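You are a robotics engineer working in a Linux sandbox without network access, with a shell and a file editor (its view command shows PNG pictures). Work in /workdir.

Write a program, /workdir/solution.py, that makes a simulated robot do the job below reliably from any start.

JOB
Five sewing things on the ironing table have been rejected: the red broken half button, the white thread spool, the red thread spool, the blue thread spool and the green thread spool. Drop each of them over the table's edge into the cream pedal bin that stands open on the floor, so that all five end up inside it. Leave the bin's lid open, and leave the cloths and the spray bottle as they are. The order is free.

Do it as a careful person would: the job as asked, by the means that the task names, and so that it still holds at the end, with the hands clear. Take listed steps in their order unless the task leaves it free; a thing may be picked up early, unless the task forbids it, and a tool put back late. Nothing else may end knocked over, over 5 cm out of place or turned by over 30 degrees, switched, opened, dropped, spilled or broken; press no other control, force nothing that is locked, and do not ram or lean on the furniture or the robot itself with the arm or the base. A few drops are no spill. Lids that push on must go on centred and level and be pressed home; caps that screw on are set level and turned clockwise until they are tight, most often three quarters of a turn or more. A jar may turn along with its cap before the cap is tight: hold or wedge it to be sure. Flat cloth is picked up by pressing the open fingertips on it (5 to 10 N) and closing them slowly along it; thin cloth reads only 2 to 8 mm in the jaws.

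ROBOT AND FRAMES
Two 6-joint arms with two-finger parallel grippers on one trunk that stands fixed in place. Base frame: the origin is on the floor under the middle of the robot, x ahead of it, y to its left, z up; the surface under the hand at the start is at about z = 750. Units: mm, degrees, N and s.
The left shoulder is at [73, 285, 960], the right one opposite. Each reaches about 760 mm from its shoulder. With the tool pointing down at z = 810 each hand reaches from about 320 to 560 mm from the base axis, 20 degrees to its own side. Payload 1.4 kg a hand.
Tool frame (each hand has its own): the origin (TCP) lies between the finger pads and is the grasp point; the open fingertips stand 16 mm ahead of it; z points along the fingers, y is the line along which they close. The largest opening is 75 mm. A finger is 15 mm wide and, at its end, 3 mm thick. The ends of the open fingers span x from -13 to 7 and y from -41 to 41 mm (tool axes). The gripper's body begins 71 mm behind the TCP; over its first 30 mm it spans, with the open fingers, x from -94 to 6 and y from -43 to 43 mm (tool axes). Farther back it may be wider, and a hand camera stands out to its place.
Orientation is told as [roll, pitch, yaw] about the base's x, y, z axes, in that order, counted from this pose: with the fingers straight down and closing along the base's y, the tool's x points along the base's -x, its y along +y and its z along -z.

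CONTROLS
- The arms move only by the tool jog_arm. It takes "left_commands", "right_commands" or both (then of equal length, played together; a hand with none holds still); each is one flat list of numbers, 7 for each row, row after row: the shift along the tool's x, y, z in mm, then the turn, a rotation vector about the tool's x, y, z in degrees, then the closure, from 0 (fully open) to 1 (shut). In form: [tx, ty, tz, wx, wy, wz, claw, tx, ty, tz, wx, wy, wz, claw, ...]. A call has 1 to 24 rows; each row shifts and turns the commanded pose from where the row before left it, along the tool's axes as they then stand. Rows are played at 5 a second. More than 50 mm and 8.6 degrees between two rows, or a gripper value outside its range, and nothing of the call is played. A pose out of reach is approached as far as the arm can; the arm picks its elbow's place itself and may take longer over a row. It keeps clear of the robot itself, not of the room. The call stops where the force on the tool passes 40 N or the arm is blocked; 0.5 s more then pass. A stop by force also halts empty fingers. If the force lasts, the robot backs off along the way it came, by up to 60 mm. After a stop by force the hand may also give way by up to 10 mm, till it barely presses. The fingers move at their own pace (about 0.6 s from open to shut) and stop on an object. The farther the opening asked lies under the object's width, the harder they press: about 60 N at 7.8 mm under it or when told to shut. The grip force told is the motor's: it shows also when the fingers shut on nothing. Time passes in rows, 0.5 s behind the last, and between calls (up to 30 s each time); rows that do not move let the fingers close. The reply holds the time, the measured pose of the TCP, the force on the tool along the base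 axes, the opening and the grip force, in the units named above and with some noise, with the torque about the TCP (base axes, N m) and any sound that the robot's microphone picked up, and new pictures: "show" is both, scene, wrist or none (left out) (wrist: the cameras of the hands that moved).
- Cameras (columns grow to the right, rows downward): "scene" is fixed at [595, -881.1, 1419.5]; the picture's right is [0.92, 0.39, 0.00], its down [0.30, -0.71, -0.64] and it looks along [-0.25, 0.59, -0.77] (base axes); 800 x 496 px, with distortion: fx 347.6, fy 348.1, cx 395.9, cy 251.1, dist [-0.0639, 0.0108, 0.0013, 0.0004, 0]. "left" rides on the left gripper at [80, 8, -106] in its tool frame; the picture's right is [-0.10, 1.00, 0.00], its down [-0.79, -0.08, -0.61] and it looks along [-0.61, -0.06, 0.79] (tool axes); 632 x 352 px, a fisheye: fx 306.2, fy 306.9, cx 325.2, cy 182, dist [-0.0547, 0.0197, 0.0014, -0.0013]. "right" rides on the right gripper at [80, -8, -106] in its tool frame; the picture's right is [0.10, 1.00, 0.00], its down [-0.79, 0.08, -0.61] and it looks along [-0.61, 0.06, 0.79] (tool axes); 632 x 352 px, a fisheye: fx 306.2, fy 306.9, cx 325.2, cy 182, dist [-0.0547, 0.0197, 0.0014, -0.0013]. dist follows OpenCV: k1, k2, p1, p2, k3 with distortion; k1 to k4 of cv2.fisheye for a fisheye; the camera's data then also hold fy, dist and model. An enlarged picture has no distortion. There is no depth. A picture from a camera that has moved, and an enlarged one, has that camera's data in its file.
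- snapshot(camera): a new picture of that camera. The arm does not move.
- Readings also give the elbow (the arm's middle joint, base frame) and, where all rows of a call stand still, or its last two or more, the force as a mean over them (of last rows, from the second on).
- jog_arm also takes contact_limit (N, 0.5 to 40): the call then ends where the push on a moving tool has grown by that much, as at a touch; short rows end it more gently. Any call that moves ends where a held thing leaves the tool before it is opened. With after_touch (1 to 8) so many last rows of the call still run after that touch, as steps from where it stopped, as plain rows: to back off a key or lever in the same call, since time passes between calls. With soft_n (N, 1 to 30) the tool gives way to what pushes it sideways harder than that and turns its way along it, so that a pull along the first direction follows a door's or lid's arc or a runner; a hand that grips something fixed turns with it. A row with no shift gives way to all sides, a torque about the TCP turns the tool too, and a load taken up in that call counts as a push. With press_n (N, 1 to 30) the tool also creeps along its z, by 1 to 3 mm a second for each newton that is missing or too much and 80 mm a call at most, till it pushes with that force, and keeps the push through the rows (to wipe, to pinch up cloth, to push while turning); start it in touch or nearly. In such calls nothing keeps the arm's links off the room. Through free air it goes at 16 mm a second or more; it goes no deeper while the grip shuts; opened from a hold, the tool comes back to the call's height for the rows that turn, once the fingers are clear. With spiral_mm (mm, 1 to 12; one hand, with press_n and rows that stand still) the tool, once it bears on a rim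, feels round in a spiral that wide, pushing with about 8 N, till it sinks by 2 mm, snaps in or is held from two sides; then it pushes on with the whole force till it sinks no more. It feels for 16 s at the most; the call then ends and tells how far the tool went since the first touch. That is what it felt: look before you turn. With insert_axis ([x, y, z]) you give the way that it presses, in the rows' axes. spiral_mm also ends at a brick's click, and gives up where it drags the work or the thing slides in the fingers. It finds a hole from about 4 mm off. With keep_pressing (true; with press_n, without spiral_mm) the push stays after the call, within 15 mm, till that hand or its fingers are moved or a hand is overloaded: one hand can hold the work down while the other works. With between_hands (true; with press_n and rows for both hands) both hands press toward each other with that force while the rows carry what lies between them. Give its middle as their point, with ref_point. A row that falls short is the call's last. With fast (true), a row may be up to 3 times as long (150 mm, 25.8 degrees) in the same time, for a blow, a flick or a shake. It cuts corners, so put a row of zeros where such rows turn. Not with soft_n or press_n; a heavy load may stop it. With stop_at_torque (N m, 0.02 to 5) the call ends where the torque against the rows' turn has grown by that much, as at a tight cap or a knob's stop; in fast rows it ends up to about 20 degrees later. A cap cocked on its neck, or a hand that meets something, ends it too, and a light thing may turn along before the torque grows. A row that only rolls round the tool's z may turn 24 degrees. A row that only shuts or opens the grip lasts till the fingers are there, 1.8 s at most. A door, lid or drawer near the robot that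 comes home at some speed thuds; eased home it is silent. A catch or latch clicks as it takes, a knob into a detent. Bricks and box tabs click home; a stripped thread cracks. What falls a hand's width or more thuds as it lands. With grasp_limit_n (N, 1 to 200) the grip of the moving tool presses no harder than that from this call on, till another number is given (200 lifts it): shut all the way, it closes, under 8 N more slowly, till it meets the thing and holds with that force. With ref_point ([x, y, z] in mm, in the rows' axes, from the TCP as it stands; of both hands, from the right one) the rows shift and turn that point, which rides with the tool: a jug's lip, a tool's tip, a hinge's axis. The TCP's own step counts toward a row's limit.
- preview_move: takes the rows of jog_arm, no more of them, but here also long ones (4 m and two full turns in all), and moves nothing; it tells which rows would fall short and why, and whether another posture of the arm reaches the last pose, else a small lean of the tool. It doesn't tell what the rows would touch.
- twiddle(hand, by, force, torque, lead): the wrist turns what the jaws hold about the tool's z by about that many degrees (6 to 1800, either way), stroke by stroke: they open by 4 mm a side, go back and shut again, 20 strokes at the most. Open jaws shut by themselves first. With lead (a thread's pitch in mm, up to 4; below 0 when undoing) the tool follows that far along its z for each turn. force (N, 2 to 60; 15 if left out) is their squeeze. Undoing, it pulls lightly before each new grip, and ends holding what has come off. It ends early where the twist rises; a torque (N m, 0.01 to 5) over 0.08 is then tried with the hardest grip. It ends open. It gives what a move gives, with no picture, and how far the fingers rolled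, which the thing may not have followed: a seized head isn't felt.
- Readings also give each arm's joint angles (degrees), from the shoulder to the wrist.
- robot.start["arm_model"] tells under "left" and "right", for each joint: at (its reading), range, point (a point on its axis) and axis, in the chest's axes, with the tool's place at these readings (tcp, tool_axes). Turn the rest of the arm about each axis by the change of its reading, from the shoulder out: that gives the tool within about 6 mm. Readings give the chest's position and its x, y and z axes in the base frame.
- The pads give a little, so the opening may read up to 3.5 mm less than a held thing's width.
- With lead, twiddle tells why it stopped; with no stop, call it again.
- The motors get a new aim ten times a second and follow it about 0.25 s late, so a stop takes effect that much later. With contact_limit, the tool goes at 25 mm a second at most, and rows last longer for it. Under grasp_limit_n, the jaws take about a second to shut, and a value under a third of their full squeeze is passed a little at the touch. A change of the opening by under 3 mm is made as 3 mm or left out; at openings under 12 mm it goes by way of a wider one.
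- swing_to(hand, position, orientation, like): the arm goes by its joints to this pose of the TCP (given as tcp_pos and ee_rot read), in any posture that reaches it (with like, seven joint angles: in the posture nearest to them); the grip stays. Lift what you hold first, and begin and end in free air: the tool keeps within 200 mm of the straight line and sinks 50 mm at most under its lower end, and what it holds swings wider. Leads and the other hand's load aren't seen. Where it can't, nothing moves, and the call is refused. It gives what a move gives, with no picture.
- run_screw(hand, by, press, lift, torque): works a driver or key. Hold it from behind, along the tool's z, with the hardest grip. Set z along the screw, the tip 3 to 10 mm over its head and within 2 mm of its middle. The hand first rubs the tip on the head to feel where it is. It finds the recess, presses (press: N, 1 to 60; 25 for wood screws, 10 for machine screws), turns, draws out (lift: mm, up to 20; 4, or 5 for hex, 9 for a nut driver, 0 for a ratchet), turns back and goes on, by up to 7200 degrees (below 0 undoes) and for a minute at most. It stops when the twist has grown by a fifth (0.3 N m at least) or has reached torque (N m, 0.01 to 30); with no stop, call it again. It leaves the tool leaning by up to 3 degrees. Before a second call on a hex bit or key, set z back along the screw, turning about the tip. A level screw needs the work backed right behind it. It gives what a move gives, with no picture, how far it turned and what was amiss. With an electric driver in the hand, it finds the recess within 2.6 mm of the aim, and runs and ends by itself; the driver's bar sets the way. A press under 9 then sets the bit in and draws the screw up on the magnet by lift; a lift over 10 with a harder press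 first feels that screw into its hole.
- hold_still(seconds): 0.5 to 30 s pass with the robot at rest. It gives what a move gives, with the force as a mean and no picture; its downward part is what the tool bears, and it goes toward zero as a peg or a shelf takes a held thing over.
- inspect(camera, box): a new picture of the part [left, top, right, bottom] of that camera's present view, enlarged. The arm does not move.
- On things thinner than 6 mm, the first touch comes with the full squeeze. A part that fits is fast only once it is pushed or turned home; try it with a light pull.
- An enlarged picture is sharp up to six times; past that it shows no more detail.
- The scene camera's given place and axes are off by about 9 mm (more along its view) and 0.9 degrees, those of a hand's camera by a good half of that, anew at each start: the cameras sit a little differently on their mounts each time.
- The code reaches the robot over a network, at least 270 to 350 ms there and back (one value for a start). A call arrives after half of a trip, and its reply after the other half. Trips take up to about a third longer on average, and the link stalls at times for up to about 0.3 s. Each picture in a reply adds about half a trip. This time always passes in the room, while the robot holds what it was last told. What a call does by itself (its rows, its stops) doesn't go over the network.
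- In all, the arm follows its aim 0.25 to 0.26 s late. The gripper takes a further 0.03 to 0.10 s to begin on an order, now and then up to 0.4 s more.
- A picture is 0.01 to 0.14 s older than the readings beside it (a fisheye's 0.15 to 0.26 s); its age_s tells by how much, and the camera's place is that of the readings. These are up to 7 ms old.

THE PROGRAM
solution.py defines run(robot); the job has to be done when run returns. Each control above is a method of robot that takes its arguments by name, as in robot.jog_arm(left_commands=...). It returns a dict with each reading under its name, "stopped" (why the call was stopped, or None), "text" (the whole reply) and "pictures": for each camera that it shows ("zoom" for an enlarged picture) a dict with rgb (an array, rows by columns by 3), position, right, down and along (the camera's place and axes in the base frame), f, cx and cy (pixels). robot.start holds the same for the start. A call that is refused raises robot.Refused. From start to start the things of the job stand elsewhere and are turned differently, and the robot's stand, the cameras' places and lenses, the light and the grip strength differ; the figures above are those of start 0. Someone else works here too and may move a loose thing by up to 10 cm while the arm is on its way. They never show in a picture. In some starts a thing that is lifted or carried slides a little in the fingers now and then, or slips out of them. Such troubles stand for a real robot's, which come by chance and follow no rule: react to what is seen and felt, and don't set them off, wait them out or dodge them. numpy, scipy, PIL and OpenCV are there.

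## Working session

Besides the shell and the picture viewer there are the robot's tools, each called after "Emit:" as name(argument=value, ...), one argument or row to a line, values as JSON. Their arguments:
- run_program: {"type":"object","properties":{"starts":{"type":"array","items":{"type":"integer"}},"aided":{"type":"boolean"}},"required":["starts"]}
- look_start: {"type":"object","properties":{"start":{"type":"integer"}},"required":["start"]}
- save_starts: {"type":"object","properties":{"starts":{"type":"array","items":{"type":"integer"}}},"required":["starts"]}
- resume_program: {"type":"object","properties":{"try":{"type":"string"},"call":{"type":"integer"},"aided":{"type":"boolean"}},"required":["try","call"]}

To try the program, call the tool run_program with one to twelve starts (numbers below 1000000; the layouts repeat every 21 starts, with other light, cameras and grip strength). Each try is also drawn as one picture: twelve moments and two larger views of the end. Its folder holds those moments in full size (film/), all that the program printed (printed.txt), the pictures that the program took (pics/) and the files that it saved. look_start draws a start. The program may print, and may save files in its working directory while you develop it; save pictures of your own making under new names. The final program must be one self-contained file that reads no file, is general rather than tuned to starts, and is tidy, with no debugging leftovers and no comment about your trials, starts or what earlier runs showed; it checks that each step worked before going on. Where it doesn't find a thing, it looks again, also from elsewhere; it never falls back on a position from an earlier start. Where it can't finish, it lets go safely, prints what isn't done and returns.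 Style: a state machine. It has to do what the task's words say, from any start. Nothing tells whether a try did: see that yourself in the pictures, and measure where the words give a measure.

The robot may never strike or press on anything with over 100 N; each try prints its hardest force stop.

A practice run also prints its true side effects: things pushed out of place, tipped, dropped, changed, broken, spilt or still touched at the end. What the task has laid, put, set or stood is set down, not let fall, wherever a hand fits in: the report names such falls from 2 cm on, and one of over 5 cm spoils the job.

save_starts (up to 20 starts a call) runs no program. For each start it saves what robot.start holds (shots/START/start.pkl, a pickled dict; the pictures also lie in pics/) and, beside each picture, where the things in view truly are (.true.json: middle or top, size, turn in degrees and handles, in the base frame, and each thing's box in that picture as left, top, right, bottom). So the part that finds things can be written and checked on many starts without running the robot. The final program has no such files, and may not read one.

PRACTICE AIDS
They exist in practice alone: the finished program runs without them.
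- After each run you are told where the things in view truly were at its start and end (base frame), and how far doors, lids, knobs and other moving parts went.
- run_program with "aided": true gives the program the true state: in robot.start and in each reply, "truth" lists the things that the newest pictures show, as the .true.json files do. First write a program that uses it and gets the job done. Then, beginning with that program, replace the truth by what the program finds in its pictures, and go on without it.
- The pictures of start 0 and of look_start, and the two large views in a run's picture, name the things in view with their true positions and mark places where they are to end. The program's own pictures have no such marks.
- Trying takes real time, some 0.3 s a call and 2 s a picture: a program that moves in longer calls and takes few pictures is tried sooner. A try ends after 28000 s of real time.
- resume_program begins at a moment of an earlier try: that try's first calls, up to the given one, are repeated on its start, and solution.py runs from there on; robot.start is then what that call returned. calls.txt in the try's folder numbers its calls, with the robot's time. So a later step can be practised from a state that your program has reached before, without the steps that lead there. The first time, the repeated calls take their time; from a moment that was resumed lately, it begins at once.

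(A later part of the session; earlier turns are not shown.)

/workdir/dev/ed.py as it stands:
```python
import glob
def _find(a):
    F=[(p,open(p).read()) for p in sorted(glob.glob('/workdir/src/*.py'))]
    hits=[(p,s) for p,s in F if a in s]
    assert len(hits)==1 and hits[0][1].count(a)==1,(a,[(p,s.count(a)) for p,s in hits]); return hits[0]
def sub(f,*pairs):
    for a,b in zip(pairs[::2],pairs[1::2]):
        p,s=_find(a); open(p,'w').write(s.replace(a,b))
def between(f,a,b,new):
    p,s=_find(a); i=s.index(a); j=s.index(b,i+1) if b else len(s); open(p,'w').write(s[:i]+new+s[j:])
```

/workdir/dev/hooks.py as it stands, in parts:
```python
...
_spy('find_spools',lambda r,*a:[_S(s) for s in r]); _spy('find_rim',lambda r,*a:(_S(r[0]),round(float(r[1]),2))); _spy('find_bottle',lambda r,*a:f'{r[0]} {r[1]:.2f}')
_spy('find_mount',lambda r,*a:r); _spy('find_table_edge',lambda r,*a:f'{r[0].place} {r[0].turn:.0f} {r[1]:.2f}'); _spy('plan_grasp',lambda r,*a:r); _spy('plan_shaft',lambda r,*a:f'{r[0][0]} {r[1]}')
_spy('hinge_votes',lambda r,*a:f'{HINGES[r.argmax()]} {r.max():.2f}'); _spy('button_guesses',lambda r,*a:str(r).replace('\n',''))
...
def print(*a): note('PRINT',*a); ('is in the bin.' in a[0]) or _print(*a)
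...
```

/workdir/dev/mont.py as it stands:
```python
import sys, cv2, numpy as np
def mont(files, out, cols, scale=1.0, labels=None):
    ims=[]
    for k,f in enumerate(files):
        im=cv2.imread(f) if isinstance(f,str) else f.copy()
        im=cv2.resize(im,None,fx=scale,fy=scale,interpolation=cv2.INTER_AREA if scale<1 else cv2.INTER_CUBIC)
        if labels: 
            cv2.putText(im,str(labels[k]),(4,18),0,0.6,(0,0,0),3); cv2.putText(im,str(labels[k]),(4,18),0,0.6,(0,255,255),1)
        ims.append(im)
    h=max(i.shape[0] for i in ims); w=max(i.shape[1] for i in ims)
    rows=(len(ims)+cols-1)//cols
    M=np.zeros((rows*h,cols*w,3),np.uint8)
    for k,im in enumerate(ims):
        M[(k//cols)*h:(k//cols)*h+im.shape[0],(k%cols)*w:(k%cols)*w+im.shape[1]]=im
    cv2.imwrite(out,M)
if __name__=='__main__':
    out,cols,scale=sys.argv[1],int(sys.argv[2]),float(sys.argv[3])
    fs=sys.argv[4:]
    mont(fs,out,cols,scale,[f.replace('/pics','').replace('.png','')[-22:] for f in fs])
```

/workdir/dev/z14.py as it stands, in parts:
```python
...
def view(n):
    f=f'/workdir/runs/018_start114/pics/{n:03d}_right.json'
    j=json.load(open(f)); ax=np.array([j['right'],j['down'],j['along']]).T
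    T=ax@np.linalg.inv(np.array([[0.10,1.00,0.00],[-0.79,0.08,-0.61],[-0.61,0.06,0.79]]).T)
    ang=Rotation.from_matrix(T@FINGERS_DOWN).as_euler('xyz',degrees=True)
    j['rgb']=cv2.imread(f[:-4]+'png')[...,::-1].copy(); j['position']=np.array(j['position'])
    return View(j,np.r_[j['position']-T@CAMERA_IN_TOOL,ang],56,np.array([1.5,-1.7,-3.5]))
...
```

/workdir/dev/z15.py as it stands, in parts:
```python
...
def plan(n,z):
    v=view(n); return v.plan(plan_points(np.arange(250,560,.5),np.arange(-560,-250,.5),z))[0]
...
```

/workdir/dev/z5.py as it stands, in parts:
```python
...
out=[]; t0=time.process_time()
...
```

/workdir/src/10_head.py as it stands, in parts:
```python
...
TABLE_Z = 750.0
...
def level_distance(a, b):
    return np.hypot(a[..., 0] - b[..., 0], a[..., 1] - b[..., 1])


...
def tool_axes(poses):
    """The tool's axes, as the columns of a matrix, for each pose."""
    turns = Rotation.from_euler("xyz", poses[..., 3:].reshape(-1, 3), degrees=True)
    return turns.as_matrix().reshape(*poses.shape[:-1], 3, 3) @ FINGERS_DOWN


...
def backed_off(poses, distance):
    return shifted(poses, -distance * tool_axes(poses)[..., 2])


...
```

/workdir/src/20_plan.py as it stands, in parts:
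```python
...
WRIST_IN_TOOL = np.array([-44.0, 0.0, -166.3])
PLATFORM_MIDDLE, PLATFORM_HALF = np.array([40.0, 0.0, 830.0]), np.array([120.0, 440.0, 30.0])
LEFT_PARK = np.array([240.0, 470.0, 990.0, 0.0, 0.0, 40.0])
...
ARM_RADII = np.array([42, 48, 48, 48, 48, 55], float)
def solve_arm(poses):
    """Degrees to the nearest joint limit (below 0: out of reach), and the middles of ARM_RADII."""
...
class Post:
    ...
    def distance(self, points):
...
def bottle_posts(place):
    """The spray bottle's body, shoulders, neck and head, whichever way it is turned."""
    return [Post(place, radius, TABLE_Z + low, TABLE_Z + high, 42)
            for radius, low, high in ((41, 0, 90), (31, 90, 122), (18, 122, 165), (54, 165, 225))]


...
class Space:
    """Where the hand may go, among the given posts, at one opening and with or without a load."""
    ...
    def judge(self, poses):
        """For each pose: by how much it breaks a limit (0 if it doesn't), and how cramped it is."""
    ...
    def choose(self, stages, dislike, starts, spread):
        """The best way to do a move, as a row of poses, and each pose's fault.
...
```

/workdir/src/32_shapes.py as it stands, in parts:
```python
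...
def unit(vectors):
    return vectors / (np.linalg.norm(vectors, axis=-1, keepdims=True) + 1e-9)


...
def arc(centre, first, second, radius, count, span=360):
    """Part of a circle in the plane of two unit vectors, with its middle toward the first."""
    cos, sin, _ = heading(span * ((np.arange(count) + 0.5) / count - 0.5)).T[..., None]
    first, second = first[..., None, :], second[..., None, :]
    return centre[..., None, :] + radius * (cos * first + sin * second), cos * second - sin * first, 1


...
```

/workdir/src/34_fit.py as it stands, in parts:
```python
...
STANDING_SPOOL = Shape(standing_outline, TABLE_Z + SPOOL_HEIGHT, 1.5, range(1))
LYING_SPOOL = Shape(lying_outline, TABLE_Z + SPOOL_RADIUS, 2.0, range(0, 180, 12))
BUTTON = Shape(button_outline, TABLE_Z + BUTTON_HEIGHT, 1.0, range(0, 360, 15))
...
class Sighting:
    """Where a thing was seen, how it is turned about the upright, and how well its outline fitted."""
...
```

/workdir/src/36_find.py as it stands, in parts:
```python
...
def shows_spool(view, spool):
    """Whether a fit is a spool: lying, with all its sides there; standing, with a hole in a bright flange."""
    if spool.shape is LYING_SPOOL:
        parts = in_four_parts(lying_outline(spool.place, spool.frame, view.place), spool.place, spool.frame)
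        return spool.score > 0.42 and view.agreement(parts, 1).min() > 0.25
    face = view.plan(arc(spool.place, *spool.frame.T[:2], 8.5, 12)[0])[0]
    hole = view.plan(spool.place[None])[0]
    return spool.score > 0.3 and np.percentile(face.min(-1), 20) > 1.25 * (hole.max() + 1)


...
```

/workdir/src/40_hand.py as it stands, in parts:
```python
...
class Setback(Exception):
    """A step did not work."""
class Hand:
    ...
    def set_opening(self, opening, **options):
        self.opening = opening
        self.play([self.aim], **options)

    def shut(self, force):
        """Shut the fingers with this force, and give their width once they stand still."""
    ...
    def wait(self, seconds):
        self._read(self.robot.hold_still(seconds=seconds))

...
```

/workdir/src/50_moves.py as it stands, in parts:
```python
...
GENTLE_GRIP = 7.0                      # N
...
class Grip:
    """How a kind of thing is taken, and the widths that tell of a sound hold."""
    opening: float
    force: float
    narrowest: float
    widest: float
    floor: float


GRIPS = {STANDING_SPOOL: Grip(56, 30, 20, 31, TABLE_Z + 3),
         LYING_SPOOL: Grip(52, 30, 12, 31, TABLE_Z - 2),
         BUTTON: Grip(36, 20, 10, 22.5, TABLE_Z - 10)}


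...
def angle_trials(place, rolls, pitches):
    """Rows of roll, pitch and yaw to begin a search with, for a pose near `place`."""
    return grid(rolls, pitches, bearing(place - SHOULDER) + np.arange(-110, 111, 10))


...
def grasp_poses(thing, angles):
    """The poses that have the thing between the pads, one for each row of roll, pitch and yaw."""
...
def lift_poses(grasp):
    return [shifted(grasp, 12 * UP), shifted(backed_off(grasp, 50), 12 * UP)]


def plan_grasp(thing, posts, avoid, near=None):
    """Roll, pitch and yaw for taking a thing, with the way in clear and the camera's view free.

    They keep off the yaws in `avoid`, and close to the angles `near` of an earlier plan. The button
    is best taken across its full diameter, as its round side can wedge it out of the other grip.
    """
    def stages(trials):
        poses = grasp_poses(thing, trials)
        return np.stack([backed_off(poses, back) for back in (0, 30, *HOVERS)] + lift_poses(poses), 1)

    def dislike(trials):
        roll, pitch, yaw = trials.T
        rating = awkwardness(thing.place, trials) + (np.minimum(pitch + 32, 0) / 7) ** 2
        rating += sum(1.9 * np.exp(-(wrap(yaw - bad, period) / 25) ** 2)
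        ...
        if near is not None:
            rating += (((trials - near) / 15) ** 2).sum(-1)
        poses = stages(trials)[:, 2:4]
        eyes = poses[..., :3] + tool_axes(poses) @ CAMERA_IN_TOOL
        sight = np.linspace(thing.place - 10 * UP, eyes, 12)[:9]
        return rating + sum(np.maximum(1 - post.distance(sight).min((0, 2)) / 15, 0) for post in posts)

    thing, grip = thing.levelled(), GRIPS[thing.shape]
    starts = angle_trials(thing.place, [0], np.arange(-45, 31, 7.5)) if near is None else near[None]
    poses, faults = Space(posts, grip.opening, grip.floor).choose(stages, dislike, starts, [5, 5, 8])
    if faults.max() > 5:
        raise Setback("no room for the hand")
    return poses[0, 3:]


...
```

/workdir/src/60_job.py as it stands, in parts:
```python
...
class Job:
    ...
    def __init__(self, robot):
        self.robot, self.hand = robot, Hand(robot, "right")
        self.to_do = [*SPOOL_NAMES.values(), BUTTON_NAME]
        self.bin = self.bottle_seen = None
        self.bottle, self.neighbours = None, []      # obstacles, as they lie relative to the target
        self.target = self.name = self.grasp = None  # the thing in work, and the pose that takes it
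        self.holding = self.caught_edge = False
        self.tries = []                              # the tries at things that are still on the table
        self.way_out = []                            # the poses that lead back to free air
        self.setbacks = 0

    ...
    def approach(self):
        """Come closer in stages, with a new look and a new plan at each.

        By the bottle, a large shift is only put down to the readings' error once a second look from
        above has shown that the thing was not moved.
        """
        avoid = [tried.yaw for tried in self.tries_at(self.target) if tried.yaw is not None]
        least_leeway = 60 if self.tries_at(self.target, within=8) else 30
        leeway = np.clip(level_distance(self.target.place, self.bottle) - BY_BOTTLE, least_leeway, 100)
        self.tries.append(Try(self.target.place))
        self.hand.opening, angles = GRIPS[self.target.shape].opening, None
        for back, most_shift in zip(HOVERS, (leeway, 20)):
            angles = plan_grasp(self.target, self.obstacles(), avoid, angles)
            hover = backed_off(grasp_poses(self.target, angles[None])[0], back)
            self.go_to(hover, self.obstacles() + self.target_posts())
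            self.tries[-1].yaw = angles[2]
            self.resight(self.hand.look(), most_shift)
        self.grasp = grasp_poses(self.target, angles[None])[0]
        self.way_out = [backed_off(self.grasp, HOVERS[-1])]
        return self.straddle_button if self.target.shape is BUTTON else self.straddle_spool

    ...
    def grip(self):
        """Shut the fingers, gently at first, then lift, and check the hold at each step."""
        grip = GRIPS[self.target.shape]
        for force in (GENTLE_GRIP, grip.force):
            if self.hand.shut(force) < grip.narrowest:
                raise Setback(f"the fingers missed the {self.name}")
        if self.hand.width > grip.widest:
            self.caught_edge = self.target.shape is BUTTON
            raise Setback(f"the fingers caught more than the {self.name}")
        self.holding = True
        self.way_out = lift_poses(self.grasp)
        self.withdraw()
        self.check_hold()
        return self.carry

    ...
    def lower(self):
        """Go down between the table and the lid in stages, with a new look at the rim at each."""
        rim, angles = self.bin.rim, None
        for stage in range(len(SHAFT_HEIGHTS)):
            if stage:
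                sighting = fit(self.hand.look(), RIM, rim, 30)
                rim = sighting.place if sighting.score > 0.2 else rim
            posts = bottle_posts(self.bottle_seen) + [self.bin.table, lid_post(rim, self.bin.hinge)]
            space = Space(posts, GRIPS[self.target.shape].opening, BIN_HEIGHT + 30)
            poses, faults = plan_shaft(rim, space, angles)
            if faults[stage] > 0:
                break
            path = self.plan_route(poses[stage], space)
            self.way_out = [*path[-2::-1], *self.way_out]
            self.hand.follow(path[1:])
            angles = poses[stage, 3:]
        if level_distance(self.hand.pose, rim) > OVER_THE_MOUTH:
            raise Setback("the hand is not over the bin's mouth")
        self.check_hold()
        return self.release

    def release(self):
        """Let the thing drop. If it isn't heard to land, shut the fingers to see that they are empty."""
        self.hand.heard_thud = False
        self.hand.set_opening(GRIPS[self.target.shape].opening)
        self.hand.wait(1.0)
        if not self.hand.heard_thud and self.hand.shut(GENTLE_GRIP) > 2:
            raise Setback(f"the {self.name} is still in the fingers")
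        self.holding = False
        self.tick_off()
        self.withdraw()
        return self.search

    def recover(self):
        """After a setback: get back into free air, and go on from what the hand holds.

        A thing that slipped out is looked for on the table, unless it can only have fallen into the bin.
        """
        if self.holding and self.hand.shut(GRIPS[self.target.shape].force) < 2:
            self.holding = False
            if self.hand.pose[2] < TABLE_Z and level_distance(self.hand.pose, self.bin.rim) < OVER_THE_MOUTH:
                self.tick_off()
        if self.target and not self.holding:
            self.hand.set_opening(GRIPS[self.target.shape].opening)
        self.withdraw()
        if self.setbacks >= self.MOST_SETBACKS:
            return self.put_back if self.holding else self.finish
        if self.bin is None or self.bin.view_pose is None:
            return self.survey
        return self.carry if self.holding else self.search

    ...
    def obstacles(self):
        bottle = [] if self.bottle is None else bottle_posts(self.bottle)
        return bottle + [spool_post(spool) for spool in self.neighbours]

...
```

```bash
cd /workdir/dev; cat > edit.py <<'E'
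from ed import *
sub('',
'np.array([120.0, 440.0, 30.0])','np.array([127.0, 447.0, 37.0])',
'''    """How a kind of thing is taken, and the widths that tell of a sound hold."""
    opening: float
''','''    """How a kind of thing is taken, and the widths that tell of a sound hold."""
    opening: float
    snug_opening: float
''',
'''GRIPS = {STANDING_SPOOL: Grip(56, 30, 20, 31, TABLE_Z + 3),
         LYING_SPOOL: Grip(52, 30, 12, 31, TABLE_Z - 2),
         BUTTON: Grip(36, 20, 10, 22.5, TABLE_Z - 10)}
''','''GRIPS = {STANDING_SPOOL: Grip(56, 46, 30, 20, 31, TABLE_Z + 3),
         LYING_SPOOL: Grip(52, 44, 30, 12, 31, TABLE_Z - 2),
         BUTTON: Grip(36, 32, 20, 10, 22.5, TABLE_Z - 10)}
''',
'''    """Roll, pitch and yaw for taking a thing, with the way in clear and the camera's view free.

    They keep off the yaws in `avoid`, and close to the angles `near` of an earlier plan. The button
    is best taken across its full diameter, as its round side can wedge it out of the other grip.
''','''    """Roll, pitch and yaw for taking a thing, with the way in clear and the view free, and the grip.

    They keep off the yaws in `avoid`, and close to the angles `near` of an earlier plan. The button
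    is best taken across its full diameter, as its round side can wedge it out of the other grip.
    Where it is cramped, the fingers are opened less.
''',
'''    starts = angle_trials(thing.place, [0], np.arange(-45, 31, 7.5)) if near is None else near[None]
    poses, faults = Space(posts, grip.opening, grip.floor).choose(stages, dislike, starts, [5, 5, 8])
    if faults.max() > 5:
        raise Setback("no room for the hand")
    return poses[0, 3:]
''','''    starts = angle_trials(thing.place, [-20, 0, 20], np.arange(-45, 31, 7.5)) if near is None else near[None]
    for opening in (grip.opening, grip.snug_opening):
        space = Space(posts, opening, grip.floor)
        poses, faults = space.choose(stages, dislike, starts, [5, 5, 8])
        if space.judge(poses)[1].max() < 0.4:
            break
    if faults.max() > 5:
        raise Setback("no room for the hand")
    return poses[0, 3:], replace(grip, opening=opening)
''',
'''        self.hand.opening, angles = GRIPS[self.target.shape].opening, None
''','''        angles = None
''',
'''            angles = plan_grasp(self.target, self.obstacles(), avoid, angles)
''','''            angles, self.pinch = plan_grasp(self.target, self.obstacles(), avoid, angles)
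            self.hand.opening = self.pinch.opening
''',
'''        self.holding = self.caught_edge = False
''','''        self.pinch = None                            # the Grip that it is taken with
        self.holding = self.caught_edge = False
''',
'''        grip = GRIPS[self.target.shape]
        for force in (GENTLE_GRIP, grip.force):
            if self.hand.shut(force) < grip.narrowest:
''','''        for force in (GENTLE_GRIP, self.pinch.force):
            if self.hand.shut(force) < self.pinch.narrowest:
''',
'self.hand.width > grip.widest','self.hand.width > self.pinch.widest',
'Space(posts, GRIPS[self.target.shape].opening, BIN','Space(posts, self.pinch.opening, BIN',
'''        self.hand.set_opening(GRIPS[self.target.shape].opening)
        self.hand.wait(1.0)''','''        self.hand.set_opening(self.pinch.opening)
        self.hand.wait(1.0)''',
'self.hand.shut(GRIPS[self.target.shape].force)','self.hand.shut(self.pinch.force)',
'''        if self.target and not self.holding:
            self.hand.set_opening(GRIPS[self.target.shape].opening)
''','''        if self.pinch and not self.holding:
            self.hand.set_opening(self.pinch.opening)
''',
'''        self.hand.set_opening(GRIPS[self.target.shape].opening)
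        self.holding, self.way_out''','''        self.hand.set_opening(self.pinch.opening)
        self.holding, self.way_out''',
'''    """Whether a fit is a spool: lying, with all its sides there; standing, with a hole in a bright flange."""
''','''    """Whether a fit is a spool: lying, with all its sides there; standing, with a hole in a bright flange.

    The hole is not asked for where the flange is seen almost edge-on.
    """
''',
'''    face = view.plan(arc(spool.place''','''    if abs(unit(view.place - spool.place) @ spool.frame[:, 2]) < 0.36:
        return spool.score > 0.35
    face = view.plan(arc(spool.place''')
E
python edit.py; grep -n 'GRIPS\[' ../src/*.py | cut -c1-120; sed -i "s/_spy('plan_grasp',lambda r,\*a:r)/_spy('plan_grasp',lambda r,*a:f'{r[0]} o{r[1].opening}')/" hooks.py
cat > z19.py <<'E'
from lg import *
B=np.array([349.8,-440.8,908])
def gaps(sp,poses,posts):
    room,arm=solve_arm(poses)
    hand=poses[...,None,:3]+sp.balls[:,:3]@np.swapaxes(tool_axes(poses),-1,-2)
    C=np.concatenate([hand,arm],-2); r=np.r_[sp.balls[:,3],ARM_RADII]
    plat=(np.linalg.norm(np.maximum(np.abs(hand-PLATFORM_MIDDLE)-PLATFORM_HALF,0),axis=-1)-sp.balls[:,3]).min()
    return [int((p.distance(C)-r).min()) for p in posts],int(plat),int(room.min())
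for P,Bq in (((276,-393),B),((281.7,-400),(348,-441)),((281.6,-399.6),(345,-435)),((283.5,-403),(354,-450)),((310,-395),(351,-450)),((303,-386),B),((290,-420),B),((320,-380),B),((260,-380),B),((300,-350),B)):
    q=Sighting(STANDING_SPOOL,np.r_[P,792.],0); posts=bottle_posts(np.r_[Bq[:2],908]); avoid=[]; out=[]
    t0=time.process_time()
    for k in range(4):
        try: a,gr=plan_grasp(q,posts,avoid)
        except Setback: out.append('X'); break
        g=grasp_poses(q,a[None])[0]; avoid.append(a[2])
        b,p,r=gaps(Space([],gr.opening),np.array([backed_off(g,d) for d in(0,30,60,130)]+lift_poses(g)),posts)
        out.append(f'{a.round().astype(int).tolist()} o{gr.opening} b{min(b)} p{p} r{r}'.replace(', ',','))
    print(P,round(level_distance(q.place,np.array(Bq))),' | '.join(out),f'{(time.process_time()-t0)/4:.1f}s')
E
python z19.py
```

```text
../src/50_moves.py:90:    thing, grip = thing.levelled(), GRIPS[thing.shape]
(276, -393) 88 [-17,11,83] o46 b18 p29 r6 | [-16,27,62] o46 b14 p58 r23 | [-17,9,93] o46 b20 p23 r4 | [-27,9,38] o46 b13 p20 r18 0.5s
(281.7, -400) 78 [-20,30,83] o46 b8 p23 r6 | [-20,30,83] o46 b8 p23 r6 | [-22,29,56] o46 b4 p64 r24 | [-19,10,96] o46 b12 p18 r2 0.4s
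(281.6, -399.6) 73 [-20,30,86] o46 b3 p16 r5 | [-20,30,86] o46 b3 p16 r5 | [-20,30,86] o46 b3 p16 r4 | [-20,30,86] o46 b3 p16 r5 0.4s
(283.5, -403) 85 [-19,11,84] o46 b15 p33 r6 | [-18,28,60] o46 b11 p66 r25 | [-18,9,93] o46 b18 p26 r4 | [-28,7,37] o46 b11 p19 r18 0.4s
(310, -395) 69 [-28,26,79] o46 b6 p34 r6 | [-28,26,79] o46 b6 p34 r6 | [-28,25,70] o46 b3 p50 r13 | [-20,30,95] o46 b3 p18 r3 0.3s
(303, -386) 72 [-26,27,81] o46 b8 p30 r6 | [-27,27,81] o46 b8 p30 r6 | [-26,27,64] o46 b3 p60 r19 | [-18,31,97] o46 b5 p14 r4 0.3s
(290, -420) 63 [-43,9,179] o46 b3 p13 r0 | [-43,9,179] o46 b3 p14 r0 | [-43,9,179] o46 b3 p13 r0 | [-43,9,179] o46 b3 p14 r0 0.4s
(320, -380) 68 [-32,24,76] o46 b9 p39 r8 | [-29,25,61] o46 b3 p72 r23 | [0,-53,-64] o46 b17 p17 r11 | [-30,24,82] o46 b11 p33 r5 0.3s
(260, -380) 108 [-10,10,80] o56 b33 p23 r11 | [-13,21,57] o56 b27 p44 r22 | [-11,5,91] o56 b29 p15 r7 | [-21,11,39] o56 b26 p21 r19 0.2s
(300, -350) 104 [-12,5,56] o56 b29 p64 r26 | [-11,34,89] o56 b29 p46 r22 | [0,-39,-61] o56 b25 p20 r12 | [-11,24,36] o56 b24 p91 r13 0.2s
```

```bash
cd /workdir; ls; ls dev src; wc -l src/*.py; cat dev/build.py
```

```text
dev
pics
runs
shots
solution.py
src
start0
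view
dev:
Z.pkl
bot.pkl
btn_parts.pkl
btn_r.pkl
btn_w.pkl
btn_wr.pkl
build.py
det0.pkl
det1.pkl
e1.py
e2.py
e3.py
e4.py
e5.py
e6.py
e7.py
e8.py
e9.py
ed.py
edit.py
ex_button.py
ex_far.py
ex_lying.py
ex_slip.py
explib.py
final_v1.py
geo.py
hooks.py
jl.py
lay.py
lg.py
mont.py
mounts.pkl
p1.py
rec.py
s3.py
s4.py
spoolfits.pkl
st.py
summ.py
t1.py
t10.py
t11.py
t2.py
t3.py
t4.py
t5.py
t6.py
t7.py
t8.py
t9.py
tr.py
u1.py
u2.py
u2b.py
u3.py
u4.py
v3.py
v4.py
v5.py
v6.py
w1.py
w2.py
w3.py
w4.py
w5.py
w6.py
x1.py
x2.py
x3.py
z1.png
z1.py
z10.py
z11.py
z12.py
z13.py
z14.py
z15.py
z16.py
z17.py
z18.py
z19.py
z2.py
z3.py
z4.py
z5.py
z6.py
z7.py
z8.py
z9.py

src:
10_head.py
20_plan.py
30_view.py
32_shapes.py
34_fit.py
36_find.py
40_hand.py
50_moves.py
60_job.py
   93 src/10_head.py
  166 src/20_plan.py
   90 src/30_view.py
   55 src/32_shapes.py
   98 src/34_fit.py
  179 src/36_find.py
  109 src/40_hand.py
  146 src/50_moves.py
  380 src/60_job.py
 1316 total
import glob,sys
s=''.join(open(f).read() for f in sorted(glob.glob('/workdir/src/*.py')))
if 'final' not in sys.argv:
    extra=''.join(open(f).read() for f in sys.argv[1:])
    s+=open('/workdir/dev/hooks.py').read().replace('#EXTRA',extra)
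compile(s,'s','exec'); open('/workdir/solution.py','w').write(s); print(len(s.splitlines()),'lines')
```

```bash
cd /workdir; cat src/10_head.py src/20_plan.py
```

```text
"""Drop four thread spools and a broken half button from the ironing table into the pedal bin.

The right hand does the job, guided by its own camera. Lengths are in mm and angles in degrees,
in the base frame. A pose is [x, y, z, roll, pitch, yaw], as the robot reads it.
"""
import math
from dataclasses import dataclass, replace
from functools import cached_property
from itertools import chain
from operator import itemgetter

import cv2
import numpy as np
from scipy.spatial.transform import Rotation

TABLE_Z = 750.0
SPOOL_RADIUS, SPOOL_HEIGHT, FLANGE_THICKNESS, HOLE_RADIUS = 14.0, 42.0, 3.0, 3.2
THREAD_RADIUS, THREAD_LENGTH = 12.7, 29.5
BUTTON_RADIUS, BUTTON_HEIGHT = 11.0, 3.0
# Half of the button's broken edge, from the middle of its circle; x points to its round side.
BUTTON_BREAK = np.array([[-2.7, 10.7, 0], [-1.2, 6.7, 0], [-3.2, 4.1, 0], [0.4, 3, 0], [0.4, 1.1, 0],
                         [-3, 0, 0]])
BIN_RADIUS, BIN_HEIGHT = 116.5, 345.0
LID_RADIUS, LID_OUT, LID_UP, LID_LEAN = 126.0, 135.5, 129.0, 5.0

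FULL_OPENING = 75.0
TIP_AHEAD = 15.0
CAMERA_IN_TOOL = np.array([80.0, -8.0, -106.0])
UP = np.array([0.0, 0.0, 1.0])
FINGERS_DOWN = np.diag([-1.0, 1.0, -1.0])

# A finger in the tool frame, with y counted outward from its pad.
FINGER_INNER_EDGE = np.array([[6, 0, 15], [-5, 0, 15.3], [-14, 0.3, 5.5], [-25, 1, -8]])
FINGER_OUTER_EDGE = np.array([[6, 3, 15], [6, 7.5, -11.5], [6, 14, -28.4]])
FINGER_CORNERS = np.vstack([FINGER_INNER_EDGE, FINGER_OUTER_EDGE,
                            [[6, 28, -45], [6, 28, -71], [6, 0, -71], [-90, 0, -71], [-90, 0, -45]]])


def heading(degrees):
    """The level unit vector(s) at this angle from the base's x axis."""
    angle = np.radians(degrees)
    return np.stack([np.cos(angle), np.sin(angle), np.zeros_like(angle)], axis=-1)


def bearing(vector):
    return np.degrees(np.arctan2(vector[..., 1], vector[..., 0]))


def wrap(degrees, period=360.0):
    return (degrees + period / 2) % period - period / 2


def level_distance(a, b):
    return np.hypot(a[..., 0] - b[..., 0], a[..., 1] - b[..., 1])


def grid(*values):
    """Every combination of the given values, one to a row."""
    return np.stack(np.meshgrid(*values, indexing="ij"), -1).reshape(-1, len(values)).astype(float)


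def tool_axes(poses):
    """The tool's axes, as the columns of a matrix, for each pose."""
    turns = Rotation.from_euler("xyz", poses[..., 3:].reshape(-1, 3), degrees=True)
    return turns.as_matrix().reshape(*poses.shape[:-1], 3, 3) @ FINGERS_DOWN


def shifted(poses, shift):
    moved = np.array(poses, float)
    moved[..., :3] += shift
    return moved


def backed_off(poses, distance):
    return shifted(poses, -distance * tool_axes(poses)[..., 2])


def breed(cost, starts, spread, rounds=20, brood=80):
    """Look for the cheapest values: keep the best, and vary them less and less.

    `cost` takes a batch of trials and the present share of `spread`.
    """
    random = np.random.default_rng(0)
    best = starts[np.argsort(cost(starts, 1.0))[:12]]
    for share in np.geomspace(1.0, 0.05, rounds):
        first, second, third = best[random.integers(len(best), size=(3, brood))]
        noise = random.normal(size=first.shape) * (random.random(first.shape) < 0.6)
        trials = np.concatenate([best, first + (second - third) / 2 + share * noise * spread])
        costs = cost(trials, share)
        best = trials[np.argsort(costs)[:8]]
    return best[0], costs.min()


# ---------------------------------------------------------------- reach and clearance

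SHOULDER = np.array([60.0, -300.0, 960.0])
SHOULDER_OFFSET, UPPER_ARM, FOREARM, WRIST_LINK, ELBOW_OFFSET = 20.0, 264.0, 252.3, 74.0, 13.8
WRIST_IN_TOOL = np.array([-44.0, 0.0, -166.3])
PLATFORM_MIDDLE, PLATFORM_HALF = np.array([40.0, 0.0, 830.0]), np.array([127.0, 447.0, 37.0])
LEFT_PARK = np.array([240.0, 470.0, 990.0, 0.0, 0.0, 40.0])

# Balls (x, y, z, radius) that cover the hand, in the tool frame; a finger's y counts from its pad.
FINGER_BALLS = np.array([[0, 1, 8, 7], [-5, 3, -6, 11], [-22, 3, -8, 8], [-8, 8, -26, 14],
                         [-38, 6, -25, 11], [-8, 14, -50, 16], [-35, 14, -48, 16],
                         [-60, 14, -48, 15], [-83, 14, -50, 14]], float)
BODY_BALLS = np.array([[x, y, -77, 20] for x in (-11, -44, -77) for y in (-27, 27)]
                      + [[-44, 0, z, 32] for z in (-105, -140, -175)]
                      + [[20, -4, -119, 10], [50, -6, -117, 10], [87, -8, -114, 20]], float)
ARM_RADII = np.array([42, 48, 48, 48, 48, 55], float)


def solve_arm(poses):
    """Degrees to the nearest joint limit (below 0: out of reach), and the middles of ARM_RADII."""
    axes = tool_axes(poses)
    along = axes[..., 2]
    wrist = poses[..., :3] + axes @ WRIST_IN_TOOL
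    swing = bearing(wrist - SHOULDER)
    out, side = heading(swing), heading(swing + 90)
    pitch = np.arctan2((along * out).sum(-1), along[..., 2]) % (2 * np.pi)
    link = np.sin(pitch)[..., None] * out + np.cos(pitch)[..., None] * UP
    front = np.cross(link, side)
    knuckle = wrist - WRIST_LINK * link
    root = SHOULDER + SHOULDER_OFFSET * out
    span = np.linalg.norm(knuckle - root, axis=-1)
    bend = np.arccos(np.clip((span ** 2 - UPPER_ARM ** 2 - FOREARM ** 2)
                             / (2 * UPPER_ARM * FOREARM), -1, 1))
    lift = (np.arctan2(((knuckle - root) * out).sum(-1), (knuckle - root)[..., 2])
            - np.arctan2(FOREARM * np.sin(bend), UPPER_ARM + FOREARM * np.cos(bend)))
    nod = np.degrees(pitch - lift - bend) - ELBOW_OFFSET
    roll = np.degrees(np.arctan2((axes[..., 1] * front).sum(-1), -(axes[..., 0] * front).sum(-1)))
    room = np.min([(UPPER_ARM + FOREARM - 4 - span) / 2, 155 - np.degrees(bend), 86 - np.abs(nod),
                   108 - np.degrees(lift), 114 - np.abs(roll), 95 - np.abs(swing)], axis=0)
    elbow = root + UPPER_ARM * (np.sin(lift)[..., None] * out + np.cos(lift)[..., None] * UP)
    forearm = [knuckle + share * (elbow - knuckle) for share in np.linspace(0, 1, 5)]
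    return room, np.stack([wrist + 65 * front, *forearm], axis=-2)


@dataclass
class Post:
    """An upright cylinder, drawn out by `stretch` to both sides, to be given `keep` mm of room."""
    place: np.ndarray
    radius: float
    low: float
    high: float
    keep: float
    stretch: float = 0.0
    turn: float = 0.0

    def distance(self, points):
        dx, dy = points[..., 0] - float(self.place[0]), points[..., 1] - float(self.place[1])
        cos, sin = heading(self.turn)[:2].tolist()
        lengthwise = np.maximum(np.abs(dx * cos + dy * sin) - self.stretch, 0)
        aside = np.hypot(lengthwise, dy * cos - dx * sin) - self.radius
        above = np.maximum(points[..., 2] - self.high, self.low - points[..., 2])
        return (np.hypot(np.maximum(aside, 0), np.maximum(above, 0))
                + np.minimum(np.maximum(aside, above), 0))


ROBOT_POSTS = [Post(SHOULDER, 42, 860, 1230, 25), Post(np.array([-25.0, 0.0]), 25, 860, 1600, 25),
               Post(LEFT_PARK[:3] + 40 * heading(LEFT_PARK[5]), 130, 980, 1400, 30)]


def bottle_posts(place):
    """The spray bottle's body, shoulders, neck and head, whichever way it is turned."""
    return [Post(place, radius, TABLE_Z + low, TABLE_Z + high, 42)
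            for radius, low, high in ((41, 0, 90), (31, 90, 122), (18, 122, 165), (54, 165, 225))]


def lid_post(rim, hinge):
    return Post(rim + (LID_OUT + 15) * heading(hinge), 20, 0, BIN_HEIGHT + 2 * LID_UP + 12, 70,
                LID_RADIUS - 15, hinge + 90)


def table_post(edge, inward):
    """Everything behind the table's edge, down to the floor."""
    return Post(edge + 295 * heading(inward), 300, 0, TABLE_Z, 55, 1000, inward + 90)


class Space:
    """Where the hand may go, among the given posts, at one opening and with or without a load."""

    LEAST_GAP = 3.0

    def __init__(self, posts, opening=FULL_OPENING, floor=TABLE_Z + 18, loaded=False):
        fingers = FINGER_BALLS + [0, opening / 2, 0, 0]
        load = [[0, 0, 15, 15]] if loaded else np.empty((0, 4))
        self.balls = np.vstack([fingers, fingers * [1, -1, 1, 1], BODY_BALLS, load])
        self.posts, self.floor, self.loaded = posts, floor, loaded

    def judge(self, poses):
        """For each pose: by how much it breaks a limit (0 if it doesn't), and how cramped it is."""
        room, arm = solve_arm(poses)
        hand = np.float32(poses[..., None, :3] + self.balls[:, :3] @ np.swapaxes(tool_axes(poses), -1, -2))
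        centres = np.concatenate([hand, arm], axis=-2).astype(np.float32)
        radii = np.r_[self.balls[:, 3], ARM_RADII].astype(np.float32)
        outside = np.maximum(np.abs(hand - PLATFORM_MIDDLE) - PLATFORM_HALF, 0)
        gaps = [((np.linalg.norm(outside, axis=-1) - self.balls[:, 3]).min(-1), 22)]
        gaps += [((post.distance(hand) - self.balls[:, 3]).min(-1), post.keep) for post in ROBOT_POSTS]
        gaps += [((post.distance(centres) - radii).min(-1), post.keep) for post in self.posts]
        sunk = self.floor - (centres[..., 2] - radii).min(-1)
        fault = np.maximum(-room, 0) + np.maximum(sunk, 0)
        cramp = np.maximum(1 - room / 8, 0) ** 2 / 4
        for gap, keep in gaps:
            fault = fault + np.maximum(self.LEAST_GAP - gap, 0)
            cramp = cramp + np.maximum(1 - gap / keep, 0) ** 2
        return fault, cramp

    def choose(self, stages, dislike, starts, spread):
        """The best way to do a move, as a row of poses, and each pose's fault.

        `stages` makes the rows of poses from a batch of trials, and `dislike` rates the trials.
        """
        def cost(trials, _):
            fault, cramp = self.judge(stages(trials))
            return dislike(trials) + 20 * fault.sum(-1) + 10 * cramp.max(-1) + 3 * cramp.mean(-1)

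        poses = stages(breed(cost, starts, spread, rounds=14)[0][None])[0]
        return poses, self.judge(poses)[0]

    def route(self, start, goal):
        """Waypoints from start to goal: short, clear, and low with a load. None if there are none."""
        ends = np.array([start, goal])
        end_fault, end_cramp = self.judge(ends)
        allowed = end_fault[0] + 0.5
        fault, cramp = self.judge(np.linspace(start, goal, 60))
        if fault.max() <= allowed and cramp.max() <= end_cramp.max() + 0.02:
            return ends
        straight = np.linspace(start, goal, 5)

        def bent(trials):
            """A trial shifts each of three inner waypoints, and all of them together."""
            shifts = trials.reshape(-1, 4, 6)
            return straight + np.pad(shifts[:, :3] + shifts[:, 3:], ((0, 0), (1, 1), (0, 0)))

        found = []
        for side in (0, 1, -1, 2):
            first = np.zeros((4, 6))
            first[:3, :3] = 90 * side * heading(bearing(straight[1:-1, :3] - SHOULDER))
            best, _ = breed(lambda trials, _: self._cost(bent(trials), 8), first.reshape(1, -1),
                            np.tile([30, 30, 22, 6, 6, 16], 4), rounds=28, brood=70)
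            if self.judge(self._along(bent(best), 30))[0].max() <= allowed:
                found.append(bent(best))
        return min(found, key=lambda paths: self._cost(paths, 30)[0])[0] if found else None

    @staticmethod
    def _along(paths, count):
        share = (np.arange(count)[:, None] + 0.5) / count
        return paths[..., :-1, None, :] * (1 - share) + paths[..., 1:, None, :] * share

    def _cost(self, paths, count):
        poses = self._along(paths, count)
        fault, cramp = self.judge(poses)
        rate = 1 + 40 * cramp + 10 * fault
        if self.loaded:
            rate += np.maximum(poses[..., 2] - paths[:, [0, -1], 2].max(), 0) / 40
        steps = np.linalg.norm(np.diff(paths, axis=1) * [1, 1, 1, 2.5, 2.5, 1], axis=-1)
        return (steps * rate.mean(-1)).sum(-1) + 1500 * cramp.max((1, 2)) + 100 * fault.max((1, 2))
```

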